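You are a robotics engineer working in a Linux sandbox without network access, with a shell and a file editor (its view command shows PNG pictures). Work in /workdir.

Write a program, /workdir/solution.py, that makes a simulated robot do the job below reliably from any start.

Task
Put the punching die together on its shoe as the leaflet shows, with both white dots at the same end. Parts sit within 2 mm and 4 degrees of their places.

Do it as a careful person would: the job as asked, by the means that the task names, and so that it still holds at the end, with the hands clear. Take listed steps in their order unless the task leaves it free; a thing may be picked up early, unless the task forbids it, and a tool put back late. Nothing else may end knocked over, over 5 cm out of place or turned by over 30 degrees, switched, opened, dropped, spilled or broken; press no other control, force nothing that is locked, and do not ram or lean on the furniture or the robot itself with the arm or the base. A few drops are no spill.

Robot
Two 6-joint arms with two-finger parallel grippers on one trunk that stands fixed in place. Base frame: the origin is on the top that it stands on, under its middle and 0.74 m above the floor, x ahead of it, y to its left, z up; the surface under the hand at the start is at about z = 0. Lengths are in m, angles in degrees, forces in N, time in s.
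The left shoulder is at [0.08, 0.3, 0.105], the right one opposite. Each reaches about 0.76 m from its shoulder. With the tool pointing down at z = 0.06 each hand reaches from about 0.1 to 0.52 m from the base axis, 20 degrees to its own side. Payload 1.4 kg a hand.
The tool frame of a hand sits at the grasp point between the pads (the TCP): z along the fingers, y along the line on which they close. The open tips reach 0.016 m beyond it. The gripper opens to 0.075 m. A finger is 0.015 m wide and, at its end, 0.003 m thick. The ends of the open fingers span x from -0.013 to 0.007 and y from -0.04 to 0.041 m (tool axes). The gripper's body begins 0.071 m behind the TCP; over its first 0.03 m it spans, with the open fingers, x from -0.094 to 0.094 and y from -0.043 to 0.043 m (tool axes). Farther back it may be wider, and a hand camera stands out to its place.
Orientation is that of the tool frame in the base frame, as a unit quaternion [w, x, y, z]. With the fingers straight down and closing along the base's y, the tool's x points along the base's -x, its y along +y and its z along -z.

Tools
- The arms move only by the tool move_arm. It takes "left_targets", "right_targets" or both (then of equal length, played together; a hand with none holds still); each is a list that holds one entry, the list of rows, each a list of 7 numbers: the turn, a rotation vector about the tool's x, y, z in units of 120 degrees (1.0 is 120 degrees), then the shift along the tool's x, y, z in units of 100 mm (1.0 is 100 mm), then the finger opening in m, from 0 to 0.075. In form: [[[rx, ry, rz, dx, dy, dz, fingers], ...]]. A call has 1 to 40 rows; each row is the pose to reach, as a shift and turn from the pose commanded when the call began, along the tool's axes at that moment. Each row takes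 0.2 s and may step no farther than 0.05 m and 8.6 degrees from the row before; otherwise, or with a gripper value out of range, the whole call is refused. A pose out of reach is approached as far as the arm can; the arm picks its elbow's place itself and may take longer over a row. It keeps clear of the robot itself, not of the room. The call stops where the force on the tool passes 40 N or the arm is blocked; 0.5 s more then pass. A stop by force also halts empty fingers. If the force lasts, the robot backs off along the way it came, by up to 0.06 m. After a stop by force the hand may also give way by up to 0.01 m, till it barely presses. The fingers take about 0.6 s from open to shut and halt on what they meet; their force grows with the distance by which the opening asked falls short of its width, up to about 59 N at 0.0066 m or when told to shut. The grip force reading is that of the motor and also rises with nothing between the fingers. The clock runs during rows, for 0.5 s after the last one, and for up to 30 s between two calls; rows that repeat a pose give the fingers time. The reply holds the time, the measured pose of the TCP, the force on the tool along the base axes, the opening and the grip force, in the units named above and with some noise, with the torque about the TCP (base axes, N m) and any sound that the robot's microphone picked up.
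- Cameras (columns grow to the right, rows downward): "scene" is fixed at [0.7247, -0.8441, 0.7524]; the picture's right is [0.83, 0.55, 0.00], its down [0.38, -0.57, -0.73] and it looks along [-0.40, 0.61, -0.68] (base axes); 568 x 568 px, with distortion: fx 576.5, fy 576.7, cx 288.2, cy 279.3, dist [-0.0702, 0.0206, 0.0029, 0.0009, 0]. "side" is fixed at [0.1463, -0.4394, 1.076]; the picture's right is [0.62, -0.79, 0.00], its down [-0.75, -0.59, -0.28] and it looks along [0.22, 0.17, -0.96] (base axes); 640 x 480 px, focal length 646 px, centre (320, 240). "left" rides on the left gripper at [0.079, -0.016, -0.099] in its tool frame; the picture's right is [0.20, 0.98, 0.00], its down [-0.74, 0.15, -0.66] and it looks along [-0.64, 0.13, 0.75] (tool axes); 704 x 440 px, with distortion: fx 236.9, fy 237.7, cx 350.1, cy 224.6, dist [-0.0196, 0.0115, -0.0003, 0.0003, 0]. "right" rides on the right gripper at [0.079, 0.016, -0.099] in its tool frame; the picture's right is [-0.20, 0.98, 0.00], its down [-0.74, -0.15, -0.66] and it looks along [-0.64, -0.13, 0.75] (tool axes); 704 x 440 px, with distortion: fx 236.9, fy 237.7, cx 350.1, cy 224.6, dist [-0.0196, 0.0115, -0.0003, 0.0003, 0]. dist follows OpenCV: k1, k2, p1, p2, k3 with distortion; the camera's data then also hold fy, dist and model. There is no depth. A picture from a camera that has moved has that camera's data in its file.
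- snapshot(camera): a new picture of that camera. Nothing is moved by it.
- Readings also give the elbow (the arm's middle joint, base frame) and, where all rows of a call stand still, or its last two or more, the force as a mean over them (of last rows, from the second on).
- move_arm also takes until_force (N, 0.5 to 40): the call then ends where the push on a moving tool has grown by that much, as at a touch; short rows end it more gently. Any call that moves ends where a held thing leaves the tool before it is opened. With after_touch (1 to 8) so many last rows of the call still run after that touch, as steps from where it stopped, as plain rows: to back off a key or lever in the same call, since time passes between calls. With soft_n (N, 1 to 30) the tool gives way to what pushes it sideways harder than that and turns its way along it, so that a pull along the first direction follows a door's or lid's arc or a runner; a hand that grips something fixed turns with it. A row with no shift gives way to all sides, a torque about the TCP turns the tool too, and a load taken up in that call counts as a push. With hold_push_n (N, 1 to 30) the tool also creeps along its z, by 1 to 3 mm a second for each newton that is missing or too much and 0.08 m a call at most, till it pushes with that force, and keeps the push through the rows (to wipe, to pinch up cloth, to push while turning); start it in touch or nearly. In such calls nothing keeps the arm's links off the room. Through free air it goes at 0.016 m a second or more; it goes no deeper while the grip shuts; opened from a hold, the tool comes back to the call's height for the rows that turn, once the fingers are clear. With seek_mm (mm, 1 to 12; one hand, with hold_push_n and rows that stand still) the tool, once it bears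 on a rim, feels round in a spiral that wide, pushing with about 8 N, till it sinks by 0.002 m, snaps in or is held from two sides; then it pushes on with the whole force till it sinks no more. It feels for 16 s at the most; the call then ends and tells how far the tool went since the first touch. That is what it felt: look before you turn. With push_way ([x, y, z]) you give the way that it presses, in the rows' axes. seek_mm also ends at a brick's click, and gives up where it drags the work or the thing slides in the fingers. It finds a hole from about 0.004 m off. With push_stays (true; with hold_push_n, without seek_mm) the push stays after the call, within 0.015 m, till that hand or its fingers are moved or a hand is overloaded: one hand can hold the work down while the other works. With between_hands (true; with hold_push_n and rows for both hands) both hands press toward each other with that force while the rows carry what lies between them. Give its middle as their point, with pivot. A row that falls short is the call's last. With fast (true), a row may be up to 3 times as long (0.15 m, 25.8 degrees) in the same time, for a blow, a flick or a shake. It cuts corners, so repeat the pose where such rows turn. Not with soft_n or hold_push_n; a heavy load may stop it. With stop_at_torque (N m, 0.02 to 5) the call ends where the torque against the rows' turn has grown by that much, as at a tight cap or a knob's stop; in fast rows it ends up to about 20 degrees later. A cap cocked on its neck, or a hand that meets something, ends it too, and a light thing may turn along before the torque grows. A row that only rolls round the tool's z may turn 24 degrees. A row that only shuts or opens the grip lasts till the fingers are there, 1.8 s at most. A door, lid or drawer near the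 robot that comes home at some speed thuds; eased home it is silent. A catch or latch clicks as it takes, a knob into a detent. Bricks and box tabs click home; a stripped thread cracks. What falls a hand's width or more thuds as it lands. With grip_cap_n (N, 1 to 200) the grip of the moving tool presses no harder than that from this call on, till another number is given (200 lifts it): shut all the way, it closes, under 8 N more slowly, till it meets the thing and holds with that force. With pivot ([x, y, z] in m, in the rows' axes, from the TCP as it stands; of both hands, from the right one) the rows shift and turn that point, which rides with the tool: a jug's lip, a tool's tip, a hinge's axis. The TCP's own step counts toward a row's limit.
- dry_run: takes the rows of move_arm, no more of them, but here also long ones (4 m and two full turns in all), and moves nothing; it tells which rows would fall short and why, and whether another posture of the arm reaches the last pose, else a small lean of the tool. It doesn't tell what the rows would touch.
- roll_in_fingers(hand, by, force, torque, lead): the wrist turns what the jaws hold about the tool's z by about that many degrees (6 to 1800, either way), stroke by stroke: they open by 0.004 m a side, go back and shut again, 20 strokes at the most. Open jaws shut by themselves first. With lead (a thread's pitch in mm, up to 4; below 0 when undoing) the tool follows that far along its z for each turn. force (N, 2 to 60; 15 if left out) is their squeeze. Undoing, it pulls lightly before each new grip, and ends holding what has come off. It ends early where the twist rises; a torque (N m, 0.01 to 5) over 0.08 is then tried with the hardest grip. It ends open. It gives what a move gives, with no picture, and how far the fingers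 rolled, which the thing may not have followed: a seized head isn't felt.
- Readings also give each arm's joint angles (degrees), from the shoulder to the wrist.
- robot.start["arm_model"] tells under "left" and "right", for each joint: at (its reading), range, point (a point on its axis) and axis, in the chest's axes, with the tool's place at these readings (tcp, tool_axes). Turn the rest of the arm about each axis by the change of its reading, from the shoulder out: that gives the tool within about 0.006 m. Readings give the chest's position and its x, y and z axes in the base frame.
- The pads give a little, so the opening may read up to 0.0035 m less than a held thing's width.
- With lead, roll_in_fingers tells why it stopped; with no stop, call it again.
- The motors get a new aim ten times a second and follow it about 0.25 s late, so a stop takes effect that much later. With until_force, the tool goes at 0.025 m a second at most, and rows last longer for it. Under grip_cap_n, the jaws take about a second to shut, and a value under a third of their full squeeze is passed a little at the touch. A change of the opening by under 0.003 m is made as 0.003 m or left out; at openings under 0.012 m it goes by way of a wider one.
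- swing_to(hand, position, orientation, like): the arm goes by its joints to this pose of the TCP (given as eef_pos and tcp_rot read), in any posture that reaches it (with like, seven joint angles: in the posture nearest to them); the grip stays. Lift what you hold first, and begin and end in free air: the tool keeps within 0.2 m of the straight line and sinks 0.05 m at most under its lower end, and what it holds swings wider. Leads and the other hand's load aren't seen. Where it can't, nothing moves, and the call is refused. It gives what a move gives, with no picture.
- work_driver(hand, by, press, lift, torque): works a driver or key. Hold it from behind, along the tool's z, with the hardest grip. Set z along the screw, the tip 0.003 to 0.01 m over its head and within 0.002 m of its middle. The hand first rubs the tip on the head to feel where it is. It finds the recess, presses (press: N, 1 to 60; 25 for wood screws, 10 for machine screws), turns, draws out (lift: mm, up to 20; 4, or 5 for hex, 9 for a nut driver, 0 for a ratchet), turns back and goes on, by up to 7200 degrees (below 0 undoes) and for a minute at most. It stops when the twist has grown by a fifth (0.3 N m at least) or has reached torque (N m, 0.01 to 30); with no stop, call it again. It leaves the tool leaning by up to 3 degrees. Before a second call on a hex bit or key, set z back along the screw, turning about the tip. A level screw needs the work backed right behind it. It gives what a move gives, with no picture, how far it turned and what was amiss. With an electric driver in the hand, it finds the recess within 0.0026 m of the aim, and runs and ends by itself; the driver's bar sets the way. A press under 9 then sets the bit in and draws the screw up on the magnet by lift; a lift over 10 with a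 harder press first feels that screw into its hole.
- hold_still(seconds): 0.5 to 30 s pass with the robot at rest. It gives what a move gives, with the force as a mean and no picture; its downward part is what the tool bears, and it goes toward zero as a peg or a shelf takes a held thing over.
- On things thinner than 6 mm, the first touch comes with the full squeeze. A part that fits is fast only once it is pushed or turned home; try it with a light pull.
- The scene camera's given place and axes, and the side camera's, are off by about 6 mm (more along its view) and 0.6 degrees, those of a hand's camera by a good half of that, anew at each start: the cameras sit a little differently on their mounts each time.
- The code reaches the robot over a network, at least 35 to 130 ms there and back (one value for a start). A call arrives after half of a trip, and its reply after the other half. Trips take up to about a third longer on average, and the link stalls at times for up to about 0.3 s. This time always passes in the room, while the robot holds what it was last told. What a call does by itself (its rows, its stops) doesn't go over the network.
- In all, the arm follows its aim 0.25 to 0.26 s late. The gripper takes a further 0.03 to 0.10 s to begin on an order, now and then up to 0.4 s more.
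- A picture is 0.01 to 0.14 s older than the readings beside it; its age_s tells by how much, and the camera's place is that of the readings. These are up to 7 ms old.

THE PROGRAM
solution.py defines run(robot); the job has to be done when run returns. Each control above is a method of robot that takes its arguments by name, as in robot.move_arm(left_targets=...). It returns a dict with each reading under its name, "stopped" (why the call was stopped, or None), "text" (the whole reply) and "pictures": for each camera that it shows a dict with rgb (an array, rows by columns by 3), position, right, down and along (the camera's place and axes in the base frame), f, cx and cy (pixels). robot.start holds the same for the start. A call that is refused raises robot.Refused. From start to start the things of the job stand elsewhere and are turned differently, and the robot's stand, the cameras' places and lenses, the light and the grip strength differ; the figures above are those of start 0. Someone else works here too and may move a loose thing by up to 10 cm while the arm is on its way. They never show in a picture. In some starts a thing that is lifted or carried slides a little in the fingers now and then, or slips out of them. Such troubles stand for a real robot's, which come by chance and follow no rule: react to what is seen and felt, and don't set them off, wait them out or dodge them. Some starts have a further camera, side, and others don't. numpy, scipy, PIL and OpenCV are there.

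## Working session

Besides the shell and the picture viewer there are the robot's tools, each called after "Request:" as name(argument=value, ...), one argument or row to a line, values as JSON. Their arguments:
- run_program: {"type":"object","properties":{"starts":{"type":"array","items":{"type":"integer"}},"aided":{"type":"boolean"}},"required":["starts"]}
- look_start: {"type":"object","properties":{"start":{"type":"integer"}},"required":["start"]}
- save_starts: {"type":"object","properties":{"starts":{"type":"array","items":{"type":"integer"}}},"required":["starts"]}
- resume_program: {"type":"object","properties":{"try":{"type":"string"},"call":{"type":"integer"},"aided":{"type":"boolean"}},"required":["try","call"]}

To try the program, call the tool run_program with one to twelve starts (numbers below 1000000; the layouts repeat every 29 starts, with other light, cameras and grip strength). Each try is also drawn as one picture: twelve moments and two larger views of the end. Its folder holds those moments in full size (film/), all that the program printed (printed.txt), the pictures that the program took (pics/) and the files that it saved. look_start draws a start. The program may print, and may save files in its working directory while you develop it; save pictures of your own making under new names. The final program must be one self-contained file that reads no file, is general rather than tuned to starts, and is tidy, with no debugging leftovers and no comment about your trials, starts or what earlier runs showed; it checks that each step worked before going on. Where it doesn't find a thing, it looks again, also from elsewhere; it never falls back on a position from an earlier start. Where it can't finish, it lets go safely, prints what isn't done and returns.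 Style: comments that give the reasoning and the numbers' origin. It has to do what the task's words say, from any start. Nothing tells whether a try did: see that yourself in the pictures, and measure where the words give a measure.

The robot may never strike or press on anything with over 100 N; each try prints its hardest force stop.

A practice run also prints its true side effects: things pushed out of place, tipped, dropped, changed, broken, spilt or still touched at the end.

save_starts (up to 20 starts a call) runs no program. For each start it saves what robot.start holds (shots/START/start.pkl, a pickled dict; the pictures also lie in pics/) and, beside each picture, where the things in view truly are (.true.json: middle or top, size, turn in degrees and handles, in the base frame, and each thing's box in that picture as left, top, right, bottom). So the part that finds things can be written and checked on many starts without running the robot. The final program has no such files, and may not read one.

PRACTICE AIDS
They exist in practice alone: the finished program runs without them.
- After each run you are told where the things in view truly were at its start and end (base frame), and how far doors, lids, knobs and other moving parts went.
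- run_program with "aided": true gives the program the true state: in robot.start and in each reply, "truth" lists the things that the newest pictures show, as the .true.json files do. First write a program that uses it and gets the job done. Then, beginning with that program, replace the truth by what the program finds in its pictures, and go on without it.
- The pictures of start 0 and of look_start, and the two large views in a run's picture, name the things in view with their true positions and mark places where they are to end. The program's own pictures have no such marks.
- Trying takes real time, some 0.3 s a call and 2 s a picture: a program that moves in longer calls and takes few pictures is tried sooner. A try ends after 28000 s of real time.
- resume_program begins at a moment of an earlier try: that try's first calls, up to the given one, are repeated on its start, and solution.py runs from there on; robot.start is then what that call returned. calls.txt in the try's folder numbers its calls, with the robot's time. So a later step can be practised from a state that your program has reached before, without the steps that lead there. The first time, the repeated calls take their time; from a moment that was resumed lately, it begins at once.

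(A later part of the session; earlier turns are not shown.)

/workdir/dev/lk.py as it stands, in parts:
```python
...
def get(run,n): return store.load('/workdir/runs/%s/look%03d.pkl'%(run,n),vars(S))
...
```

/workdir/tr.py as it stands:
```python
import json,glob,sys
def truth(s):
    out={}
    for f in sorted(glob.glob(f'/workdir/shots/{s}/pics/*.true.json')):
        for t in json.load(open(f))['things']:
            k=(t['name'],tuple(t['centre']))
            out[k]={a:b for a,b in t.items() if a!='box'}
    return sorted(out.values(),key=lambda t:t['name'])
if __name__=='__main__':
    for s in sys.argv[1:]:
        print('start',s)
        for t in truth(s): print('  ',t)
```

```bash
cd /workdir && sed -n 1,290p src/80_job*
```

```text
# ---------------------------------------------------------------------------
# The job.
# ---------------------------------------------------------------------------

# Postures of the right arm from which its camera sees its half of the bench; the turned wrists are for the calibration.
SURVEY = np.array([(0, -20, 110, 80, 0, 0), (65, -15, 82, 81, 0, 0), (80, -19, 95, 83, -30, 75), (45, -19, 95, 83, -30, 75),
                   (5, -19, 95, 83, -30, 75), (10, -19, 95, 83, 30, -75), (50, -19, 95, 83, 30, -75),
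                   (35, -15, 82, 81, 0, 0), (5, -15, 82, 81, 0, 0), (-25, -15, 82, 81, 0, 0)]) * DEG
BENCH_LOW, BENCH_HIGH = (-0.1, -0.75), (0.9, 0.75)
PARTS = [step[0] for step in STEPS]
# The edge support of a thing that is where it is thought to be is mostly over CLEAR. Of nothing it is about 0.1,
# and of the same thing in another posture it can be anything in between.
THERE, CLEAR = 0.23, 0.42
SPARE_ROUNDS = 36  # carries and fresh tries beyond one for each part
# Parts that may sit tight in the shoe, and the opening at which both fingertips stand on their tops.
TAMPING = {SMALL_BUTTON: 11 * MM, LARGE_BUTTON: 17 * MM, PILLAR: 2 * MM}


class Missing(Trouble):
    def __init__(self, thing):
        super().__init__(f"the {thing.kind.name} is not where it was")
        self.thing = thing


def level(pose, z):
    return standing(*pose[:2, 3], yaw_of(pose), z)


def holds(arm, kind):
    """The pads give, so a part reads up to 3.5 mm thinner than it is."""
    return -4.5 < arm.width / MM - GRIPS[kind][0] < 2


def confirm(thing, support):
    """A weak match will do only once the thing has been looked for from other sides and found there again."""
    if support < (THERE if thing.doubted else CLEAR):
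        raise Missing(thing)


class Job:
    def __init__(self, robot):
        self.robot = robot
        self.arms = [Arm(robot, hand) for hand in SIDE]
        self.calibration = Calibration(self.arms)
        self.bench = Bench(self.arms)
        self.shoe, self.seats = None, []
        self.arm = self.arms[0]  # the one at work
        self.lost = []  # things that have to be looked for
        self.carry = None  # the carry that may be taken up again with what is in the fingers
        self.way_out = None  # while its fingers are among the parts, the pose to which it can go straight back

    # Seeing

    def snapshot(self, arm):
        return Picture(arm, self.robot.snapshot(camera=arm.hand)["pictures"][arm.hand])

    def look(self):
        """A picture whose pose is tied to all earlier ones by the grain that they share."""
        picture = self.snapshot(self.arm)
        self.calibration.add(picture, 0.02, 5)
        self.calibration.solve((4, 1.5, 0.6, 0.6))
        if self.arm.held:
            self.arm.held.pose = picture.tool @ self.arm.in_hand
        trace("look", self, picture)
        return picture

    def survey(self):
        for arm in self.arms:
            arm.follow([SURVEY[0]])
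        for arm in self.arms:
            s, pictures = SIDE[arm.hand], []
            for posture in SURVEY:
                arm.follow([posture * [s, 1, 1, 1, s, s]], rest=3)
                pictures.append(self.snapshot(arm))
                self.calibration.add(pictures[-1], 0.08)
            self.calibration.tips += [(pictures[0],) + tip for tip in fingertip_pixels(pictures)]
        self.calibration.solve((20, 10, 5, 2, 1, 0.6, 0.6, 0.6))
        sweep = Sweep(list(self.calibration.pictures), BENCH_LOW, BENCH_HIGH)
        self.bench.things = sweep.find([LEAFLET, SHOE, STRIPPER, TOP_PLATE, RACK] + [kind for kind in PARTS if kind.round], [])
        self.bench.map_clutter(sweep)
        trace("survey", self)
        # Whatever was hidden is looked for at once, or the arms might knock it over.
        for kind in dict.fromkeys([SHOE] + PARTS):
            while sum(thing.kind is kind for thing in self.bench.things) < max(PARTS.count(kind), 1):
                self.search(kind, height=0.13)
        self.shoe = next(thing for thing in self.bench.things if thing.kind is SHOE)
        self.seats = [Seat(self.shoe, *step) for step in STEPS]

    def views_of(self, spot, height):
        """Pictures of the bench round a spot from both sides, with hand and load kept over that height."""
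        arm = self.arm
        base = arm_base(arm.hand)[:2]
        heading, radius = np.arctan2(*(spot - base)[::-1]), np.clip(norm(spot - base) - 0.07, 0.2, 0.52)
        pictures = []
        for side in (-1, 1):
            turn = heading + side * 0.06 / radius
            place = base + radius * np.array([np.cos(turn), np.sin(turn)])
            tools = [tool_pose([*place, z], heading - side * 15 * DEG, pitch * DEG) for z in (0.12, 0.16, 0.2, 0.25) for pitch in (10, 25, 35)]
            postures = np.array([q for q in arm.joints_at(np.array(tools)) if within_range(q)] + [np.r_[turn, FOLDED[1:]]])
            centres, radii = robot_balls(arm, postures, OPEN, arm.held is not None)
            good = ((centres[..., 2] - radii).min(-1) > height) & (self.bench.room(arm, postures, OPEN, arm.held is not None) > 0.015)
            if good.any():
                self.travel(arm.pose_at(postures[good.argmax()]))
                if not arm.held and arm.opening < OPEN:
                    arm.set_opening(OPEN)
                pictures.append(self.look())
        return pictures

    def lodged_things(self, kind, pictures):
        """Things of that kind which the pictures may show on the way down to an empty seat, each with its score."""
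        for seat in self.seats:
            if seat.kind is kind and not seat.thing:
                thing = Thing(kind, seat.pose)
                views = clear_views(pictures, thing, self.bench.things, 3)
                for picture in views:
                    thing = Thing(kind, self.along_guide(seat, thing, picture)[1])
                    fit = Fit([thing], views, spread_of(0.7, 1, 0 if kind.round else 0.2, 1), self.bench.things, reaches=(2.5, 1.5))
                    thing.pose = fit.move @ thing.pose
                    if seat.has_entered(thing):
                        yield fit.support * (0.8 if fit.support > CLEAR else 0.5), thing

    def search(self, kind, spot=None, height=0.08, ruled_out=()):
        """Looks for a thing round the spot where it was last seen, and then all over the bench."""
        spots = np.array(list(itertools.product((0.22, 0.45), np.linspace(-0.55, 0.55, 6))))
        if spot is not None:
            spots = [spot] + sorted(spots, key=lambda other: norm(other - spot))
        others = self.bench.things + [thing for thing in self.bench.fixed if thing.kind is not WALL]
        pictures, best = [], (0, None)
        for spot in spots:
            if not self.arm.held:
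                self.arm = min(self.arms, key=lambda arm: norm(spot - arm_base(arm.hand)[:2]) - 0.1 * (arm is self.arm))
            pictures = pictures[-4:] + self.views_of(spot, height)
            reach = 0.2 + kind.radius
            found = [*Sweep(pictures, spot - reach, spot + reach).anyhow(kind, others), *self.lodged_things(kind, pictures)]
            trace("search", kind, spot, found)
            best = max([best] + [(score, thing) for score, thing in found
                                 if all(norm(thing.middle - place) > 0.01 for place in ruled_out)], key=lambda one: one[0])
            if best[0] > 1.5 * SURE:
                break
        if best[0] < SURE:
            raise Hopeless(f"the {kind.name} cannot be found")
        self.bench.things.append(best[1])
        return best[1]

    def find_again(self, thing):
        """Finds a thing that has been moved or has fallen. What has been fitted to the shoe moves with it."""
        group = self.assembly if thing is self.shoe else [thing]
        self.bench.things = [other for other in self.bench.things if other not in group]
        height = max(part.kind.height + part.pose[2, 3] for part in group) if thing is self.shoe else thing.kind.height
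        found = self.search(thing.kind, thing.middle[:2], height + 0.03, [thing.middle] * (thing.doubted > 2))
        thing.doubted = thing.doubted + 1 if norm(found.middle - thing.middle) < 0.01 else 0
        move = found.pose @ inverse(thing.pose)
        self.bench.things[-1:] = group
        for part in group:
            part.pose = move @ part.pose
        for seat in self.seats:
            if seat.kind is thing.kind and seat.is_filled_by(thing):
                seat.thing = thing

    @property
    def assembly(self):
        return [self.shoe] + [seat.thing for seat in self.seats if seat.thing]

    def loose(self, kind):
        return [thing for thing in self.bench.things if thing.kind is kind and thing not in self.assembly]

    @staticmethod
    def correct(picture, error):
        arm = picture.arm
        picture.pose, arm.local = error @ picture.pose, error @ arm.local
        if arm.held:
            arm.held.pose = error @ arm.held.pose

    def measure_loose(self, thing, picture):
        """What seems to lift a thing is the camera's error, which is larger in a view too flat to show the grain."""
        spread = spread_of(4, 0.7 if picture.own.any() else 3, 3 * thing.directed)
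        fit = Fit([thing], [picture], spread, self.bench.things, thing.ground, search=14)
        trace("fit", "loose", thing, fit)
        confirm(thing, fit.support)
        error = shift(-fit.x[5] * UP)
        thing.pose = error @ fit.move @ thing.pose
        self.correct(picture, error)

    def measure_assembly(self, picture, search=0):
        """The shoe lies flat on the bench, so what seems to lift or tilt it is the camera's error as well."""
        things = self.assembly
        fit = Fit(things, [picture], spread_of(3 if search else 1, 0.5, 1, 0.12), self.bench.things, search=search)
        trace("fit", "assembly", self.shoe, fit)
        if fit.support < THERE:
            raise Missing(self.shoe)
        shoe = level(fit.move @ self.shoe.pose, 0)
        self.correct(picture, shoe @ inverse(fit.move @ self.shoe.pose))
        move = shoe @ inverse(self.shoe.pose)
        for thing in things:
            thing.pose = move @ thing.pose

    def measure_held(self, picture):
        """The pads fix a part across the jaws; it can only slide and swing between them.

        Steel mirrors what is round it, so some of its edges are faint and a wrong pose may fit a few
        points better. A slide, and more so a swing, has to win by more points than that.
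        """
        arm, thing, tool = picture.arm, picture.arm.held, picture.tool
        others = [other for other in self.bench.things if other is not thing]
        anchor = standing(*apply(tool, PAD)[:2], np.arctan2(-tool[0, 1], tool[1, 1]), apply(tool, PAD)[2])
        sight = unit((apply(inverse(anchor), apply(thing.pose, thing.kind.height * UP))
                     - apply(inverse(anchor), picture.eye)) * [1, 0, 1])
        slides = (np.arange(-10, 10.1, 2.5)[:, None, None] * sight
                  + np.arange(-10, 10.1, 0.5)[:, None] * np.cross(sight, [0, 1, 0])).reshape(-1, 1, 3) * MM
        yaw, tried = 0 if thing.kind.round else 0.7 * DEG, []
        for margin, swings, slack in ((0, None, 0.5 * MM), (3, [0], 2 * MM), (17, range(-14, 15), 2 * MM)):
            pose = thing.pose
            if swings:
                moves = anchor @ shift(slides) @ spin(1, np.array(swings) * DEG) @ inverse(anchor)
                pose = best_move(thing, moves.reshape(-1, 4, 4), picture, others)
            fit = Fit([Thing(thing.kind, pose)], [picture], [0.3 * DEG, 0.5 * DEG, yaw, slack, 0.2 * MM, slack], others, anchor, reaches=(2.5, 1.5))
            tried.append((fit.evidence - margin, fit.move @ pose, fit))
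        best = max(tried, key=lambda one: one[0])
        trace("inhand", thing, anchor, tried, best)
        thing.pose, arm.in_hand = best[1], inverse(tool) @ best[1]

    def guide_of(self, seat, kind):
        """The seat of the fitted part that has this entrance, if that part has any play on the shoe."""
        return next((other for other in self.seats if other.kind is kind and kind is not PILLAR and other.thing), None)

    def measure_all(self, seat, guide, search=0):
        picture = self.look()
        self.measure_held(picture)
        self.measure_assembly(picture, search)
        owner = self.guide_of(seat, guide)
        if owner:
            fit = Fit([owner.thing], [picture], spread_of(0.4, 0.1, 0 if guide.round else 0.2), self.bench.things, reaches=(2.5, 1.5))
            trace("fit", "guide", owner.thing, fit)
            if guide.round and fit.support < THERE and fit.count > 30:
                raise Missing(owner.thing)
            owner.thing.pose = fit.move @ owner.thing.pose

    def in_line(self, seat, guide, height):
        """The part's pose with its foot at that height, in line with the part that guides it."""
        owner = self.guide_of(seat, guide)
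        pose = shift((height - seat.floor) * UP) @ seat.pose
        return level(owner.thing.pose @ inverse(owner.pose) @ pose if owner else pose, height)

    def along_guide(self, seat, thing, picture):
        """The edge support and the pose of the best fit between the seat and its entrance."""
        spread = spread_of(0.3, 3, 0 if thing.kind.round else 0.2, 0.5)
        poses = [self.in_line(seat, seat.guide, z) for z in np.arange(seat.floor, seat.entry + 4 * MM, 4 * MM)]
        best = best_fit(thing, poses[:1], picture, spread, self.bench.things)
        return best if best[0] > 1.4 * CLEAR else best_fit(thing, poses, picture, spread, self.bench.things)

    def measure_seated(self, seat, thing):
        """Finds the part at its seat or over it. Springs and punches stand loose, so they are checked on as well."""
        picture = self.look()
        self.measure_assembly(picture)
        support, pose = self.along_guide(seat, thing, picture)
        trace("note", "proud", round((pose[2, 3] - seat.floor) / MM, 1), "lean", round(lean_of(pose) / DEG, 1), "support", round(support, 2))
        confirm(thing, support * seat.has_entered(Thing(thing.kind, pose)))
        thing.pose = pose
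        for other in self.assembly:
            if other.kind.round and other.pose[2, 3] > 30 * MM and not other.doubted and thing.kind is not TOP_PLATE:
                fit = Fit([other], [picture], spread_of(0.7, 0.5, 0, 1), self.bench.things, reaches=(2.5, 1.5))
                trace("fit", "earlier", other, fit)
                if fit.count > 30 and fit.support < THERE:
                    self.lost.append(other)

    # Moving

    def park(self, arm):
        if abs(arm.q - arm.parked).max() > 4 * DEG:
            arm.follow(self.bench.way_to(arm, arm.parked))

    def travel(self, tool):
        for other in self.arms:
            if other is not self.arm:
                self.park(other)
        goal = self.arm.reach(tool)
        self.arm.follow(self.bench.way_to(self.arm, goal), rest=4)
        trace("travel", self.arm, goal)

    def back_out(self, step=0.008):
        if self.way_out is not None:
            self.arm.glide(self.way_out, step)
            self.way_out = None

    def hover_over(self, thing, carry, opening):
        self.arm = carry.arm
        self.arm.opening = opening
        self.travel(hovering(thing.pose @ carry.taken, thing.kind))
        self.measure_loose(thing, self.look())
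        self.way_out = hovering(thing.pose @ carry.taken, thing.kind)
```

```bash
cd /workdir && sed -n 291,600p src/80_job*; cat dev/hook.py dev/tests.py dev/sum.sh
```

```text
    def reach_for(self, thing, grasp):
        """From the way out, brings the open fingers down round a thing."""
        arm, tool = self.arm, thing.pose @ grasp
        away = (self.way_out - tool)[:3, 3]
        arm.come_down(shift(0.7 * away) @ tool, 0.3 * away[2])
        arm.glide(shift(unit(away) * 5 * MM) @ tool, 0.008)
        arm.glide(tool, 0.003, free=False)

    def close_on(self, thing, grasp):
        self.reach_for(thing, grasp)
        self.arm.set_opening(0)
        trace("note", f"width {self.arm.width / MM:.1f} of {GRIPS[thing.kind][0]:.1f}")
        if not holds(self.arm, thing.kind):
            raise Missing(thing)

    def take(self, thing, carry):
        arm, kind = carry.arm, thing.kind
        self.hover_over(thing, carry, GRIPS[kind][0] * MM + TAKE_ROOM)
        self.close_on(thing, carry.taken)
        picture = self.look()
        thing.doubted = 1  # the fingers have felt it, so a weak match will do
        self.measure_loose(thing, picture)
        if kind is PILLAR:
            self.way_out = shift(OUT_OF_RACK * UP) @ thing.pose @ carry.taken
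        thing.pose, thing.doubted = thing.pose @ carry.taken @ inverse(carry.left), 0
        arm.held, arm.in_hand, self.carry = thing, inverse(picture.tool) @ thing.pose, carry
        trace("held", arm, carry)
        self.back_out(0.006)

    def drag(self, thing, drag):
        arm, planned = drag.arm, thing.pose
        self.hover_over(thing, drag, drag.opening)
        self.reach_for(thing, drag.taken)
        if thing.kind.round:
            # A stretched arm places its fingers poorly, and a hard pinch beside the middle would shoot the part away.
            thing.doubted = max(thing.doubted, 1)
            self.measure_loose(thing, self.look())
            arm.glide(thing.pose @ drag.taken, 0.002, free=False)
            arm.set_opening(0, squeeze=15)
        else:
            # Leaning fingers would climb a plate's edge, so they are kept down on the bench.
            arm.glide(shift(-3 * MM * UP) @ thing.pose @ drag.taken, 0.002, free=False)
            arm.press(PAD, 6)
            arm.set_opening(0)
        trace("note", f"width {arm.width / MM:.1f} of {GRIPS[thing.kind][0]:.1f}")
        trace("look", self, self.snapshot(arm))
        self.lost.append(thing)  # it may turn in so loose a grasp
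        if arm.width / MM > GRIPS[thing.kind][0] - 8:
            tools = drag.moves @ planned @ drag.taken
            arm.follow(arm.reach(tools), 0.01, free=False)
            thing.pose, self.way_out = drag.moves[-1] @ planned, hovering(tools[-1], thing.kind)
        arm.set_opening(drag.opening)
        self.back_out()

    def let_go(self):
        arm, kind = self.arm, self.arm.held.kind
        arm.held = self.carry = None
        arm.set_opening(GRIPS[kind][0] * MM + RELEASE_ROOM)
        self.back_out()

    def lower(self, pose, step):
        """Lowers the held thing toward a pose; gives how far the readings stay over it."""
        self.arm.glide(pose @ inverse(self.arm.in_hand), step, free=False)
        return self.arm.held.pose[2, 3] - pose[2, 3]

    def set_down(self, spot):
        arm, thing = self.arm, self.arm.held
        hover = hovering(spot @ inverse(arm.in_hand), thing.kind)
        self.travel(hover)
        self.measure_held(self.look())
        self.way_out = hover
        arm.come_down(shift(5 * MM * UP) @ spot @ inverse(arm.in_hand))
        self.lower(shift(-2 * MM * UP) @ spot, 1.5 * MM)
        arm.relax()
        thing.pose = level(thing.pose, 0)
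        self.let_go()

    def find_way_in(self, seat, entry, guide):
        """Tries the held part at an entrance until it goes in.

        The wrist is too soft to slide a part that bears on a rim, so each try begins over it. A blocked
        try rules out the offsets within the chamfer's millimetre of it, and the likeliest one left is next.
        """
        arm, thing = self.arm, self.arm.held
        sight = unit((arm.pose[:3, :3] @ (PAD - arm.mount[:3, 3]))[:2])
        offsets = np.moveaxis(np.indices((41, 41)), 0, -1) * 0.15 * MM - 3 * MM
        # Pictures tell least along the line of sight.
        belief = np.exp(-0.5 * (norm(offsets) / (0.5 * MM)) ** 2 + 0.3 * (offsets @ sight / (0.5 * MM)) ** 2) + 0.003
        depth = min(7 * MM, entry - seat.floor + 1.5 * MM)
        for attempt in range(12):
            offset = shift(*offsets.reshape(-1, 2)[cv2.GaussianBlur(belief, (0, 0), 6).argmax()])
            arm.come_down(offset @ self.in_line(seat, guide, entry + 5 * MM) @ inverse(arm.in_hand))
            self.measure_all(seat, guide)
            centred = self.in_line(seat, guide, entry)
            for _ in range(3):
                arm.come_down(shift(3.5 * MM * UP) @ offset @ centred @ inverse(arm.in_hand))
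                if norm((thing.pose - offset @ centred)[:2, 3]) < 1.1 * MM:
                    break
            self.lower(shift(-1.5 * MM * UP) @ offset @ centred, 0.6 * MM)
            tried = (thing.pose - centred)[:2, 3]
            lag = self.lower(shift(-depth * UP) @ offset @ centred, 0.8 * MM)
            trace("note", "try", attempt, "offset", offset[:2, 3] / MM, "tried", tried / MM, "lag", round(lag / MM, 1))
            # Against a rim the readings still sink by 2 mm as the links bend; in doubt, a picture tells.
            if depth - lag > 5 * MM and thing.kind.round:
                return
            self.measure_all(seat, guide)
            trace("note", "depth", (entry - apply(thing.pose, seat.feet)[:, 2]) / MM, "off", (apply(thing.pose, seat.feet) - apply(self.in_line(seat, guide, entry), seat.feet))[:, :2].ravel() / MM)
            if apply(thing.pose, seat.feet)[:, 2].max() < entry - 1.8 * MM:
                return
            belief *= 1 - 0.8 * np.exp(-(norm(offsets - tried) / MM) ** 4)
        raise Trouble(f"the {thing.kind.name} does not go in")

    def slide(self, seat, guide, height):
        """Lowers the held part along its guides; gives whether it got to that height without binding."""
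        start = self.arm.held.pose[2, 3]
        heights = np.linspace(start, min(height, start), 2 + int(max(start - height, 0) / 0.015))[1:]
        return all(self.lower(self.in_line(seat, guide, z), 3 * MM) < 5 * MM for z in heights)

    def insert(self, seat, drop):
        """Brings the held part through the entrances that are still ahead of it and down to its seat, and lets go."""
        arm, thing = self.arm, self.arm.held
        for entry, guide in seat.entrances:
            if thing.pose[2, 3] > entry + 20 * MM and not self.slide(seat, seat.guide, entry + 11 * MM):
                raise Trouble(f"the {thing.kind.name} binds")
            if apply(thing.pose, seat.feet)[:, 2].max() > entry - 2.5 * MM:
                self.find_way_in(seat, entry, guide)
        tight = thing.kind in TAMPING and (thing.kind is not PILLAR or not self.slide(seat, guide, seat.floor - 1.5 * MM))
        if tight:
            arm.press_home(arm.in_hand[:3, 3], seat.floor)
        else:
            for _ in range(3):
                if self.slide(seat, guide, seat.floor + drop - 1.5 * MM):
                    break
                self.lower(self.in_line(seat, guide, thing.pose[2, 3] + 5 * MM), 2 * MM)
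                self.measure_all(seat, guide)
            arm.relax()
        self.let_go()

    def tamp(self, seat, thing, carry):
        """Presses on a part that stands proud with the fingertips' lower corners."""
        arm = self.arm
        tool = level(thing.pose, 0) @ carry.left
        corner = max(FINGER[[0, 2]] * [1, 0, 1], key=lambda point: -apply(tool, point)[2])
        tool = shift(apply(thing.pose, thing.kind.height * UP) - apply(tool, corner)) @ tool
        arm.set_opening(TAMPING[thing.kind])
        arm.come_down(shift(4 * MM * UP) @ tool)
        arm.glide(shift(-3 * MM * UP) @ tool, 0.002, free=False)
        arm.press_home(corner, seat.floor + thing.kind.height)
        arm.glide(shift(15 * MM * UP) @ tool, 0.006)
        arm.set_opening(GRIPS[thing.kind][0] * MM + TAKE_ROOM)

    def fit(self, seat, carry):
        arm, thing = self.arm, self.arm.held
        self.travel(level(seat.pose, seat.entry + seat.HOVER) @ inverse(arm.in_hand))
        self.measure_all(seat, seat.guide, 12)
        self.way_out = self.in_line(seat, seat.guide, seat.entry + seat.HOVER) @ inverse(arm.in_hand)
        self.insert(seat, carry.drop)
        self.settle(seat, thing, carry)

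    def settle(self, seat, thing, carry):
        """From over the seat, looks whether a part that has been let go is home, and helps it down until it is."""
        arm, over = self.arm, self.arm.pose_at(self.arm.goal)
        self.measure_seated(seat, thing)
        while not seat.is_filled_by(thing):
            seat.helped += 1
            if seat.helped > 5:
                raise Hopeless(f"the {thing.kind.name} stays {(thing.pose[2, 3] - seat.floor) / MM:.0f} mm over its seat")
            self.way_out = over
            if thing.kind in TAMPING and thing.pose[2, 3] < seat.entry - 2.5 * MM:
                self.tamp(seat, thing, carry)
                self.back_out()
            else:
                self.close_on(thing, carry.left)
                arm.held, arm.in_hand, self.carry = thing, inverse(arm.pose) @ thing.pose, carry
                self.measure_all(seat, seat.guide)
                self.insert(seat, carry.drop)
            self.measure_seated(seat, thing)
        seat.thing, thing.doubted = thing, 0
        if seat.floor < 30 * MM:  # the shoe itself locates it, better than a picture does
            thing.pose = seat.pose

    def fill(self, seat):
        """One carry toward filling the seat, or another one for the same kind of part."""
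        if self.arm.held:
            # After a mishap a part is put down and taken afresh, unless it was the shoe that had been moved.
            carry, self.carry = self.carry, None
            if carry and carry.spot is None and self.arm.held.kind is seat.kind and self.bench.still_fits(carry, seat):
                return self.fit(seat, carry)
            return self.set_down(self.bench.spot_for(self.arm))
        things = self.loose(seat.kind)
        for thing, other in itertools.product(things, self.seats):
            if other.kind is thing.kind and not other.thing and other.has_entered(thing):
                carry = self.bench.fitting(thing, other)[0]
                self.arm = carry.arm
                self.arm.opening = GRIPS[thing.kind][0] * MM + RELEASE_ROOM
                self.travel(self.in_line(other, other.guide, other.entry + other.HOVER) @ carry.left)
                return self.settle(other, thing, carry)
        carry, thing = self.bench.choose(things, seat)
        trace("plan", seat, thing, carry)
        if not np.isfinite(carry.cost):
            raise Hopeless(f"there is no way to bring the {thing.kind.name} to its place")
        if isinstance(carry, Drag):
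            return self.drag(thing, carry)
        self.take(thing, carry)
        return self.fit(seat, carry) if carry.spot is None else self.set_down(carry.spot)

    def recover(self, trouble):
        """Gets the hand clear, and notes what has to be looked for."""
        arm = self.arm
        if not isinstance(trouble, Missing):
            self.carry = None
        elif trouble.thing not in self.lost:
            self.lost.append(trouble.thing)
        if arm.held:
            arm.set_opening(0)
            if not holds(arm, arm.held.kind):
                self.lost.append(arm.held)
                arm.held = None
        if not arm.held and arm.opening == 0:
            arm.set_opening(arm.width + TAKE_ROOM)
        self.back_out()

    def work(self):
        trouble = None
        for _ in range(len(STEPS) + SPARE_ROUNDS):
            try:
                if trouble:
                    self.recover(trouble)
                    trouble = None
                if not self.seats:
                    self.survey()
                for seat in self.seats:
                    if seat.thing in self.lost:
                        seat.thing = None
                while self.lost:
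                    self.find_again(self.lost[-1])
                    self.lost.pop()
                seat = next((seat for seat in self.seats if not seat.thing), None)
                if seat is None:
                    return
                trace("checkpoint", self)
                self.fill(seat)
            except Trouble as error:
                trace("trouble", self, error)
                trouble = error
        raise Hopeless(f"too much went wrong; last of all, {trouble}")

    def leave(self):
        """Puts down what is still held and takes both hands away."""
        for _ in range(4):
            try:
                self.recover(None)
                if self.arm.held:
                    self.set_down(self.bench.spot_for(self.arm))
                for arm in self.arms:
                    self.park(arm)
                return
            except (Trouble, Hopeless) as error:
                print("While leaving:", error)


def run(robot):
    job = Job(robot)
    try:
        job.work()
    except Hopeless as reason:
        print(f"Not done: {reason}.")
        print("Still to be fitted:", ", ".join(seat.kind.name for seat in job.seats if not seat.thing) or "all parts")
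    finally:
        job.leave()
import sys,os,time,json,traceback;sys.path.insert(0,'/workdir/dev')
import store
np.set_printoptions(precision=2,suppress=True,linewidth=200)
class Spy:
    def __init__(s,r): s.r,s.n,s.start,s.Refused,s.last,s.truth=r,0,r.start,r.Refused,r.start,None
    def __getattr__(s,k):
        def f(**a):
            out=getattr(s.r,k)(**a);s.n+=1
            if 'truth' in out: s.truth=out['truth']
            if k=='snapshot' and 'SURVEY' not in SEEN: [SEEN.setdefault((t['name'],tuple(t['centre']),t['tilt']),1) for t in s.truth or []]
            if k!='snapshot': s.last=out
            if out.get('stopped'): say('STOPPED',out['stopped'],'|',out['text'][:300])
            return out
        return f
def say(*a): print(SPY.n,*a,file=LOG,flush=True)
def fm(v,u=1,p=1): return '['+' '.join('%.*f'%(p,x/u) for x in np.ravel(v))+']'
STEERS=[]
SEEN={}
def show_truth():
    for t in SPY.truth or []:
        k=(t['name'],tuple(t['centre']),t['tilt'])
        if k not in SEEN:
            if SEEN.get('started'): say('   truth',t['name'],t['centre'],t['yaw'],'tilt',t['tilt'],t['foot_top_z'])
            SEEN[k]=1
    if SPY.truth: SEEN['started']=1
def trace(what,*a):
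    if what in('steer','down'):
        arm,pose,free=a;point=arm.in_hand[:3,3] if arm.held else PAD;e=apply(arm.pose,point)-apply(pose,point);h=unit(apply(pose,point)[:2]-arm_base(arm.hand)[:2])
        say(' down ' if what=='down' else ' glide' if free else ' push ','z%.1f'%(apply(pose,point)[2]/MM),'rtz',fm([e[:2]@h,e[1]*h[0]-e[0]*h[1],e[2]],MM),'turn',fm(untwist(arm.pose@inverse(pose))[:3],DEG),'eq',fm(arm.q-arm.goal,DEG,1),'Fz %.0f'%SPY.last[arm.hand+'_wrist_force'][2])
        STEERS.append((what,arm.hand,arm.goal.copy(),arm.q.copy(),arm.aim.copy(),arm.way.copy(),free,arm.held and arm.held.kind.name,SPY.n))
    elif what=='travel':
        arm,goal=a;say(' travel',arm.hand,fm(goal,DEG,0),'err',fm((arm.pose-arm.pose_at(goal))[:3,3],MM),'bias',fm(arm.bias,DEG))
        STEERS.append((what,arm.hand,arm.goal.copy(),arm.q.copy(),arm.aim.copy(),arm.way.copy(),True,arm.held and arm.held.kind.name,SPY.n))
    elif what=='press':
        arm,point,force=a;say(' press %d'%force,'z%.1f'%((apply(arm.pose,point)[2]+force*FLEX)/MM),'F',fm(SPY.last.get(arm.hand+'_mean force',SPY.last[arm.hand+'_wrist_force']),1,0),'lag',fm(arm.aim-arm.q-arm.bias,DEG))
    elif what=='trouble':
        job,e=a;say('TROUBLE',e,'| width %.1f'%(job.arm.width/MM),'tool',fm(job.arm.pose[:3,3],MM,0))
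        trace('look',job,job.snapshot(job.arm));show_truth()
    elif what=='survey':
        SEEN['SURVEY']=SEEN['started']=1;job=a[0];say('SURVEY',len(job.bench.things),'missing',[k.name for k in set(PARTS+[SHOE,RACK,LEAFLET]) if sum(t.kind is k for t in job.bench.things)<max(1,PARTS.count(k))],'errors',*[fm(x.errors[:6],DEG) for x in job.arms])
    elif what=='look':
        job,p=a;C=job.calibration;n=len(C.pictures)-1
        say(' look','grain',len(getattr(p,'grain',[])),'links',sum(len(l) for l in C.links if n in l[0,:2]),'own',fm(p.own[:3],DEG,2),fm(p.own[3:],MM))
        keep=job.calibration;job.calibration=None;sw=job.bench.sweep;job.bench.sweep=None;tc=job.bench.__dict__.pop('to_clutter',None)
        store.dump((job,p,SPY.truth),'look%03d.pkl'%SPY.n,globals(),SPY);job.calibration=keep;job.bench.sweep=sw;job.bench.to_clutter=tc
    elif what=='fit':
        w,t,f=a;say('  fit',w,t.kind.name,'sup %.2f n %d'%(f.support,f.count),'x',fm(f.x[:3],DEG),fm(f.x[3:6],MM),'%.2f'%f.x[6],'doubt',fm(f.doubt[:3],DEG,2),fm(f.doubt[3:6],MM,2))
    elif what=='inhand':
        t,an,tried,best=a;i=[x is best for x in tried].index(True);d=untwist(inverse(an)@best[1]@inverse(t.pose)@an)
        say('  note slid' if i else '  inhand',i,t.kind.name,fm(d[:3],DEG),fm(d[3:],MM),'ev',fm([x[0] for x in tried],1,0),'sup %.2f n %d'%(best[2].support,best[2].count))
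    elif what=='held':
        arm,c=a;d=untwist(inverse(c.left)@inverse(arm.in_hand));say('  held off (tool axes)',fm(d[:3],DEG),fm(d[3:],MM))
    elif what=='search':
        k,spot,found=a;say('  note search',k.name,fm(spot,1,2),*['%.2f%s%s'%(s,'L' if t.fallen else 'U',fm(t.middle,MM,0)) for s,t in sorted(found,key=lambda x:-x[0])[:3]],'t %.0f'%(time.time()-T0))
    elif what=='plan' and isinstance(a[2],Drag):
        seat,t,c=a
        if c.arm: T=t.pose@c.taken;say('PLAN relay drag',t.kind.name,fm(t.middle[:2],1,3),c.arm.hand,'cost %.1f pitch %.0f roll %.0f skew %.0f'%(c.cost,np.arccos(-T[2,2])/DEG,np.arcsin(T[2,1])/DEG,np.arcsin(c.taken[0,1])/DEG*(not t.kind.round)),fm((c.moves[-1]@t.pose-t.pose)[:2,3],MM,0),'turn %.0f'%(untwist(c.moves[-1])[2]/DEG)) if c.moves is not None else 0
    elif what=='plan':
        seat,t,c=a;say('PLAN',t.kind.name,round(seat.x/MM),'at',fm(t.pose[:2,3],1,3),c.arm.hand,'cost %.1f'%c.cost,'pitch %.0f'%(PITCHES[c.index[1]]/DEG),'drop %.0f'%(c.drop/MM),'' if c.spot is None else 'relay '+fm(c.spot[:2,3],1,2),'t %.0f'%(time.time()-T0))
    elif what=='checkpoint':
        store.dump(a[0],'cp%03d.pkl'%SPY.n,globals(),SPY);say('CHECKPOINT')
        show_truth()
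        if sum(s.thing is not None for s in a[0].seats)>=CFG.get('until',99): raise KeyboardInterrupt
    else: say(' ',what,*a)
def run(robot):
    global SPY,LOG,T0,CFG
    SPY=Spy(robot);LOG=open('trace.txt','w');T0=time.time();CFG=json.load(open('/workdir/dev/cfg.json'))
    try:
        if robot.start.get('time_s',1)>0:
            job=store.load(CFG['resume'],globals(),SPY);SPY.n=int(CFG['resume'][-7:-4])
            SEEN['SURVEY']=1;job.__dict__.setdefault('lost',[]);old=job.seats;job.seats=[Seat(job.shoe,*s) for s in STEPS]
            for s,o in zip(job.seats,old): s.thing=o.thing
            for t in job.bench.things: t.__dict__.setdefault('doubted',0)
        else: job=Job(SPY)
        if CFG.get('test'): globals()[CFG['test']](job)
        else: job.work();job.leave()
    except KeyboardInterrupt: pass
    except Hopeless as e: print('Not done:',e);say('TROUBLE hopeless',e);job.leave()
    except Exception: print(traceback.format_exc()[-400:]);say(traceback.format_exc())
    import pickle;pickle.dump(STEERS,open('steers.pkl','wb'))
    print('calls',SPY.n,'real',round(time.time()-T0))
def far(job):
    job.survey();l=job.bench
    seat,thing=max(((s,t) for s in job.seats for t in job.loose(s.kind)),key=lambda x:not np.isfinite(np.min([l.table_costs(a,x[1]) for a in job.arms])))
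    say('far thing',thing.kind.name)
    for _ in range(5):
        try:
            trace('checkpoint',job)
            carry,thing=l.choose([thing],seat);trace('plan',seat,thing,carry)
            if isinstance(carry,Drag): job.drag(thing,carry)
            else:
                job.take(thing,carry);job.set_down(l.spot_for(job.arm));break
        except Trouble as e: trace('trouble',job,e);job.recover(e)
        while job.lost: job.find_again(job.lost.pop())
    job.leave()
#!/bin/sh
# short view of a trace: the notable lines only ($2: more patterns)
grep -E "PLAN.*relay|note (slid|search|try [1-9]|proud (-?[1-9]|.*lean [1-9]|.*support 0\.[0-3]))|STOPPED|SURVEY.*missing \[.[a-z]|Error|TROUBLE|truth.*tilt [1-9][0-9]$2" /workdir/runs/$1/trace.txt | sed 's/doubt.*//; s/\(\.[0-9][0-9]\)[0-9][0-9][0-9]*/\1/g; s/  */ /g; s/ note//' | cut -c1-140 | head -${N:-25}
```

```bash
cd /workdir && grep -h "search" runs/022_*/trace.txt | cut -c1-170 | head -20; ls runs/022_start43 | head -50; cat dev/lk.py dev/ed.py dev/sv.py dev/d1.py; ls dev
```

```text
60   note search stripper plate [0.62 0.30] 0.58U[629 311 5] 0.34U[651 315 5] 0.33U[604 306 5] t 147
58   note search large button [0.80 -0.26] 0.53U[797 -263 14] 0.49L[632 -367 30] 0.26L[727 -186 14] t 149
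78   note search large button [0.80 -0.27] 0.57U[794 -249 14] 0.44L[629 -368 32] 0.35L[795 -250 14] t 195
94   note search large button [0.80 -0.25] 0.60U[779 -268 14] 0.50L[629 -357 30] 0.42L[787 -266 8] t 229
58   note search stripper plate [0.68 0.27] 0.61U[674 276 6] 0.43U[667 253 6] 0.34U[681 302 6] t 140
73   note search stripper plate [0.67 0.28] 0.62U[674 278 6] 0.43U[665 256 6] 0.36U[684 300 6] t 170
88   note search stripper plate [0.67 0.28] 0.61U[678 278 6] 0.41U[667 257 6] 0.35U[689 298 6] t 201
103   note search stripper plate [0.68 0.28] 0.65U[683 285 5] 0.39U[666 268 5] 0.35U[699 301 5] t 232
59   note search yellow spring [0.73 -0.14] 0.45U[722 -139 14] 0.29L[729 -136 13] 0.21L[940 -243 13] t 149
73   note search yellow spring [0.72 -0.14] 0.25L[925 -269 13] 0.25U[745 -110 14] 0.22L[761 -102 13] t 174
77   note search yellow spring [0.45 -0.11] 0.04U[381 -101 60] 0.04U[382 -100 59] 0.03U[381 -100 65] t 182
81   note search yellow spring [0.45 -0.33] 0.04U[381 -101 60] 0.04U[382 -100 59] 0.03U[381 -100 65] t 190
86   note search yellow spring [0.45 0.11] 0.03U[381 -100 58] 0.03U[381 -100 58] 0.03U[381 -101 65] t 202
91   note search yellow spring [0.45 -0.55] 0.03U[381 -100 58] t 211
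96   note search yellow spring [0.22 -0.11] 0.11L[147 -30 38] t 220
100   note search yellow spring [0.22 -0.33] 0.06U[381 -101 61] 0.05U[381 -101 62] 0.05L[430 -138 13] t 228
105   note search yellow spring [0.45 0.33] 0.06U[381 -101 61] 0.06U[381 -101 62] t 236
109   note search yellow spring [0.22 0.11] 0.06U[381 -101 61] 0.06U[381 -101 63] 0.05U[381 -101 65] t 244
114   note search yellow spring [0.22 -0.55] 0.10U[382 -100 62] 0.09U[382 -100 65] t 253
119   note search yellow spring [0.22 0.33] 0.10U[382 -100 62] 0.09U[382 -100 65] t 261
calls.txt
cp044.pkl
cp058.pkl
cp073.pkl
cp088.pkl
cp103.pkl
film
film.png
look046.pkl
look051.pkl
look056.pkl
look058.pkl
look061.pkl
look066.pkl
look071.pkl
look073.pkl
look076.pkl
look081.pkl
look086.pkl
look088.pkl
look091.pkl
look096.pkl
look101.pkl
look103.pkl
look106.pkl
look111.pkl
look115.pkl
mark001.npy
mark003.npy
mark005.npy
mark007.npy
mark009.npy
mark011.npy
mark013.npy
mark015.npy
mark017.npy
mark019.npy
mark021.npy
mark023.npy
mark025.npy
mark027.npy
mark029.npy
mark031.npy
mark033.npy
mark035.npy
mark037.npy
mark039.npy
mark041.npy
mark044.npy
mark046.npy
import sys,glob;sys.path[:0]=['/workdir','/workdir/dev']
import S,store
from S import *
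np.set_printoptions(precision=2,suppress=True,linewidth=200)
def get(run,n): return store.load('/workdir/runs/%s/look%03d.pkl'%(run,n),vars(S))
def draw(job,p,zoom=3,half=(110,80),centre=None,edges=True):
    c=p.project(apply(p.tool,PAD+[0,0,.015]) if centre is None else centre);x0,y0=np.clip((c-half).astype(int),0,[704-2*half[0],440-2*half[1]])
    im=cv2.resize(p.rgb[y0:y0+2*half[1],x0:x0+2*half[0]],None,fx=zoom,fy=zoom,interpolation=cv2.INTER_CUBIC)
    im=(255*(im/255.)**.75).astype(np.uint8)
    for t in job.bench.things if edges else []:
        if t.kind is LEAFLET: continue
        pts,_=visible_edges(t,p,job.bench.things)
        for u,v in (p.project(pts[::2])-[x0,y0]+.5)*zoom-.5: cv2.circle(im,(int(u*8),int(v*8)),6,(0,255,0) if t is not p.arm.held else (255,0,255),-1,cv2.LINE_AA,3)
    return im[::-1,::-1]
if __name__=='__main__':
    a=[x for x in sys.argv[2:] if x.isdigit()];z=2 if len(a)>2 else 3;h=(110,80)
    if 'wide' in sys.argv: z,h=1,(352,220)
    ims=[draw(*get(sys.argv[1],int(n))[:2],zoom=z,half=h,edges='plain' not in sys.argv) for n in a]
    k=3 if z==2 else 2
    if len(ims)>k: ims+=[ims[0]*0]*(-len(ims)%k)
    cv2.imwrite('/workdir/v/a.png',np.vstack([np.hstack(ims[i:i+k]) for i in range(0,len(ims),k)])[...,::-1])
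def sub(f,a,b):
    f='/workdir/'+f;s=open(f).read();assert s.count(a)==1,(f,s.count(a),a);open(f,'w').write(s.replace(a,b))
def between(f,a,b,new):
    f='/workdir/'+f;s=open(f).read();assert s.count(a)==1,(f,s.count(a),a);i=s.index(a);j=s.index(b,i+1) if b else len(s);open(f,'w').write(s[:i]+new+s[j:])
import sys,pickle,glob,time,re;sys.path[:0]=['/workdir','/workdir/dev']
from S import *
import S
from tr import truth
np.set_printoptions(precision=2,suppress=True,linewidth=200)
def load(d,cal=True):
    class R: pass
    R.start,log=pickle.load(open(d+'/survey.pkl','rb'));arms={h:Arm(R,h) for h in SIDE}
    P=[Picture(arms[h],p) for h,p in log]
    C=Calibration(arms.values())
    if cal:
        for p in P: C.add(p,.08)
        for a in arms.values():
            mine=[p for p in P if p.arm is a];C.tips+=[(mine[0],)+t for t in fingertip_pixels(mine)]
        C.solve((20,10,5,2,1,.6,.6,.6))
    return arms,P,C
def cached(d):
    arms,P,C=load(d,False);e,T=pickle.load(open(d+'/cal2.pkl','rb'))
    for a,x in zip(arms.values(),e): a.errors=x
    for p,t in zip(P,T): p.pose=t
    return arms,P
DIRS=sorted(f[:-11] for f in glob.glob('/workdir/runs/*/survey.pkl'))
def lay(d): return int(d.split('start')[-1])%29
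if __name__=='__main__':
    U=np.r_[[DEG]*12,[MM]*3,[DEG]*3,[MM]*3]
    for d in sys.argv[1:] or DIRS:
        t=time.time();arms,P,C=load(d)
        print(d[-8:],'t',round(time.time()-t,1),'links',len(C.links),sum(map(len,C.links)),'cross',sum(P[int(l[0,0])].arm is not P[int(l[0,1])].arm for l in C.links),'miss',C.miss.round(2),'tips',C.tip_misses(np.r_[tuple(a.errors for a in arms.values())]).round(1),'own',(np.array([p.own for p in P])/U[9:15]).std(0))
        for a in arms.values(): print('  ',a.hand[0],(a.errors/U).round(1))
        pickle.dump(([a.errors for a in arms.values()],[p.pose for p in P]),open(d+'/cal2.pkl','wb'))
KINDS={'die shoe':SHOE,'guide pillar':PILLAR,'spacer collar':COLLAR,'small die button':SMALL_BUTTON,'large die button':LARGE_BUTTON,'red die spring':RED_SPRING,'yellow die spring':YELLOW_SPRING,'small punch':SMALL_PUNCH,'large punch':LARGE_PUNCH,'stripper plate':STRIPPER,'top plate':TOP_PLATE}
def true_things(l):
    return [Thing(KINDS[t['name']],standing(*t['centre'][:2],t['yaw']*DEG,t['foot_top_z'][0])) for t in truth(l) if t['name'] in KINDS]
from sv import *
ALL=[LEAFLET,SHOE,STRIPPER,TOP_PLATE,RACK,PILLAR,PILLAR,COLLAR,COLLAR,SMALL_BUTTON,LARGE_BUTTON,RED_SPRING,YELLOW_SPRING,SMALL_PUNCH,LARGE_PUNCH]
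import collections
TS=collections.defaultdict(list);FS=collections.defaultdict(list)
orig=Sweep.candidates
def cand(self,kind,others):
    r=orig(self,kind,others);LOG.extend(r);return r
Sweep.candidates=cand
for d in (sys.argv[1:] or DIRS):
    arms,P=cached(d);TT=true_things(lay(d));t0=time.time();LOG=[]
    TT+=[Thing(LEAFLET,standing(*t['centre'][:2],t['yaw']*DEG)) for t in truth(lay(d)) if t['name']=='leaflet']
    pl=sorted([t.pose for t in TT if t.kind is PILLAR],key=lambda T:T[:3,3]@T[:3,0]);TT.append(Thing(RACK,pl[0]@shift(.085,0,-.004)))
    F=Sweep(P,(-.1,-.75),(.9,.75)).find(list(ALL),[]);o=''
    def good(f): return any(t.kind is f.kind and norm(t.pose[:2,3]-f.pose[:2,3])<.016 and (f.kind.round or abs(wrap((yaw_of(t.pose)-yaw_of(f.pose))*(2 if f.kind in(RACK,TOP_PLATE) else 1)))<.08) for t in TT)
    for s,f in LOG: (TS if good(f) else FS)[f.kind.name].append(s)
    left=list(ALL)
    for f in F:
        left.remove(f.kind)
        if not good(f): o+=f' BAD {f.kind.name} {f.pose[:2,3].round(3)} {np.degrees(yaw_of(f.pose)):.0f}'
    print(d[-3:],round(time.time()-t0,1),o,'missing',[k.name for k in left])
    pickle.dump([(f.kind.name,f.pose) for f in F],open(d+'/found.pkl','wb'))
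for k in dict.fromkeys(ALL): print(k.name.ljust(15),len(TS[k.name]),np.sort(TS[k.name])[:4],'false',np.sort(FS[k.name])[-4:])
C.pkl
S.py
__pycache__
an1.py
an2.py
an3.py
an4.py
ba.py
c2.py
c3.py
cfg.json
col.py
cov.py
d1.py
dims.py
ed.py
edge0.py
f1.py
fing.py
fing2.py
fit1.py
gain.py
held.py
hook.py
hook_id.py
hook_survey.py
hs.py
hs2.py
idp.py
kin.py
l1.py
l2.py
leaf.py
lk.py
o1.py
o2.py
p1.py
plot.py
prof.py
st.py
store.py
sum.sh
sv.py
t1.py
tests.py
vis0.py
x1.py
x2.py
x3.py
x4.py
```

```bash
cd /workdir && cat > dev/x3.py <<'E'
from lk import *
import time
job,p1,_=get('022_start40',56) if 0 else (None,None,None)
import os
print(sorted(f for f in os.listdir('/workdir/runs/022_start40') if f.startswith('look')))
E
cd dev && python3 x3.py; grep -n "" ../runs/022_start40/trace.txt | sed -n 1,40p | cut -c1-150
```

```text
['look047.pkl', 'look049.pkl', 'look052.pkl', 'look053.pkl', 'look056.pkl', 'look058.pkl', 'look060.pkl', 'look063.pkl', 'look066.pkl', 'look071.pkl', 'look076.pkl', 'look078.pkl', 'look080.pkl', 'look085.pkl', 'look087.pkl', 'look092.pkl', 'look094.pkl']
1:44 SURVEY 15 missing [] errors [-0.3 0.0 -0.1 -0.2 -1.3 0.6] [0.1 0.4 -0.2 -1.9 -0.8 -2.4]
2:44 far thing large button
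3:44 CHECKPOINT
4:44 PLAN relay drag large button [0.797 -0.262] right cost 6.6 pitch 62 roll 18 skew 0 [-80 -20] turn -20
5:46  travel right [2 64 41 13 3 20] err [0.5 0.7 2.6] bias [-0.1 -0.1 0.0 -0.0 0.0 -0.1]
6:47  look grain 103 links 0 own [0.00 0.00 0.00] [0.0 0.0 0.0]
7:47   fit loose large button sup 0.61 n 132 x [-0.0 0.0 -0.0] [5.4 -1.0 0.0] 0.41 doubt [0.00 0.00 0.00] [0.26 0.11 0.00]
8:48  down  z49.0 rtz [-1.0 0.1 0.7] turn [-0.2 -0.1 0.1] eq [0.0 -0.9 1.7 -0.9 -0.0 -0.2] Fz 1
9:48 TROUBLE out of the right arm's reach | width 46.0 tool [776 -264 57]
10:49  look grain 0 links 0 own [0.00 0.00 0.00] [0.0 0.0 0.0]
11:49    truth strip stock carton [0.997, -0.318, 0.035] -49.0 tilt 0 [0.0, 0.07]
12:50  glide z58.8 rtz [1.8 -0.1 -0.5] turn [-0.1 -0.2 0.1] eq [-0.0 0.7 -1.2 0.3 -0.0 -0.1] Fz -0
13:50 CHECKPOINT
14:50 PLAN relay drag large button [0.803 -0.263] right cost 8.1 pitch 66 roll 27 skew 0 [-100 0] turn 0
15:51  travel right [3 62 49 3 9 33] err [0.3 -1.7 -2.2] bias [-0.0 -0.1 -0.3 0.2 -0.0 -0.0]
16:52  look grain 82 links 0 own [0.00 0.00 0.00] [0.0 0.0 0.0]
17:52   fit loose large button sup 0.42 n 134 x [0.0 0.0 0.0] [5.7 -4.1 0.0] 0.14 doubt [0.00 0.00 0.00] [0.30 0.23 0.00]
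18:52 TROUBLE the large button is not where it was | width 46.0 tool [772 -263 63]
19:53  look grain 0 links 0 own [0.00 0.00 0.00] [0.0 0.0 0.0]
20:54  travel right [-4 35 60 77 -2 -23] err [1.8 0.0 0.3] bias [-0.0 -0.1 -0.3 0.3 -0.0 0.0]
21:56  look grain 807 links 320 own [0.02 -0.04 -0.11] [0.3 0.0 0.1]
22:57  travel right [11 35 60 77 5 22] err [-0.9 0.6 0.3] bias [-0.1 -0.3 0.0 -0.2 -0.1 -0.0]
23:58  look grain 774 links 227 own [0.13 0.02 0.12] [-0.1 -0.4 0.2]
24:58   fit best 12 of 18 large button sup 0.39 n 16 x [0.0 0.0 -2.4] [6.0 -11.3 0.0] -0.02 doubt [0.00 0.00 5.22] [0.76 1.83 0.00]
25:58   fit best 0 of 18 large button sup 0.00 n 0 x [0.0 0.0 0.0] [0.0 0.0 0.0] 0.00 doubt [0.00 0.00 6.00] [5.00 5.00 0.00]
26:58   fit best 0 of 18 large button sup 0.00 n 0 x [0.0 0.0 0.0] [0.0 0.0 0.0] 0.00 doubt [0.00 0.00 6.00] [5.00 5.00 0.00]
27:58   fit best 14 of 18 large button sup 0.51 n 38 x [-0.0 -0.0 4.3] [-3.1 0.4 -0.0] -0.12 doubt [0.00 0.00 2.70] [0.58 0.57 0.00]
28:58   fit best 0 of 18 large button sup 0.33 n 58 x [-0.0 0.0 6.1] [-13.5 7.8 -0.0] -0.08 doubt [0.00 0.00 2.65] [0.37 0.50 0.00]
29:58   fit best 1 of 18 large button sup 0.38 n 58 x [-0.0 -0.0 -3.0] [6.8 16.5 -0.0] -0.14 doubt [0.00 0.00 2.33] [0.43 0.49 0.00]
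30:58   fit best 0 of 1 large button sup 0.14 n 33 x [-0.0 0.0 -0.0] [0.0 0.0 -1.8] -0.00 doubt [0.45 0.50 0.00] [0.30 0.23 0.47]
31:58   fit best 5 of 6 large button sup 0.27 n 35 x [-0.2 -0.0 0.0] [-0.0 0.3 -3.0] 0.03 doubt [0.42 0.50 0.00] [0.29 0.18 0.40]
32:58   note search large button [0.80 -0.26] 0.53U[797 -263 14] 0.49L[632 -367 30] 0.26L[727 -186 14] t 149
33:58 CHECKPOINT
34:58 PLAN relay drag large button [0.797 -0.263] right cost 7.6 pitch 62 roll 18 skew 0 [-80 -20] turn -20
35:59  travel right [3 63 43 12 3 20] err [0.6 -0.6 2.5] bias [-0.1 -0.2 0.0 -0.1 -0.0 -0.0]
36:60  look grain 112 links 0 own [0.00 0.00 0.00] [0.0 0.0 0.0]
37:60   fit loose large button sup 0.62 n 132 x [0.0 0.0 0.0] [3.6 -2.2 0.0] 0.27 doubt [0.00 0.00 0.00] [0.25 0.10 0.00]
38:61  down  z49.0 rtz [0.0 -0.2 1.7] turn [-0.0 -0.1 -0.0] eq [-0.0 -0.2 0.1 -0.1 0.0 -0.0] Fz 3
39:62  glide z30.5 rtz [0.1 -1.2 1.7] turn [-0.2 -0.1 0.1] eq [-0.1 0.0 -0.4 0.3 -0.1 -0.2] Fz 2
40:62 TROUBLE out of the right arm's reach | width 46.0 tool [785 -267 40]
```

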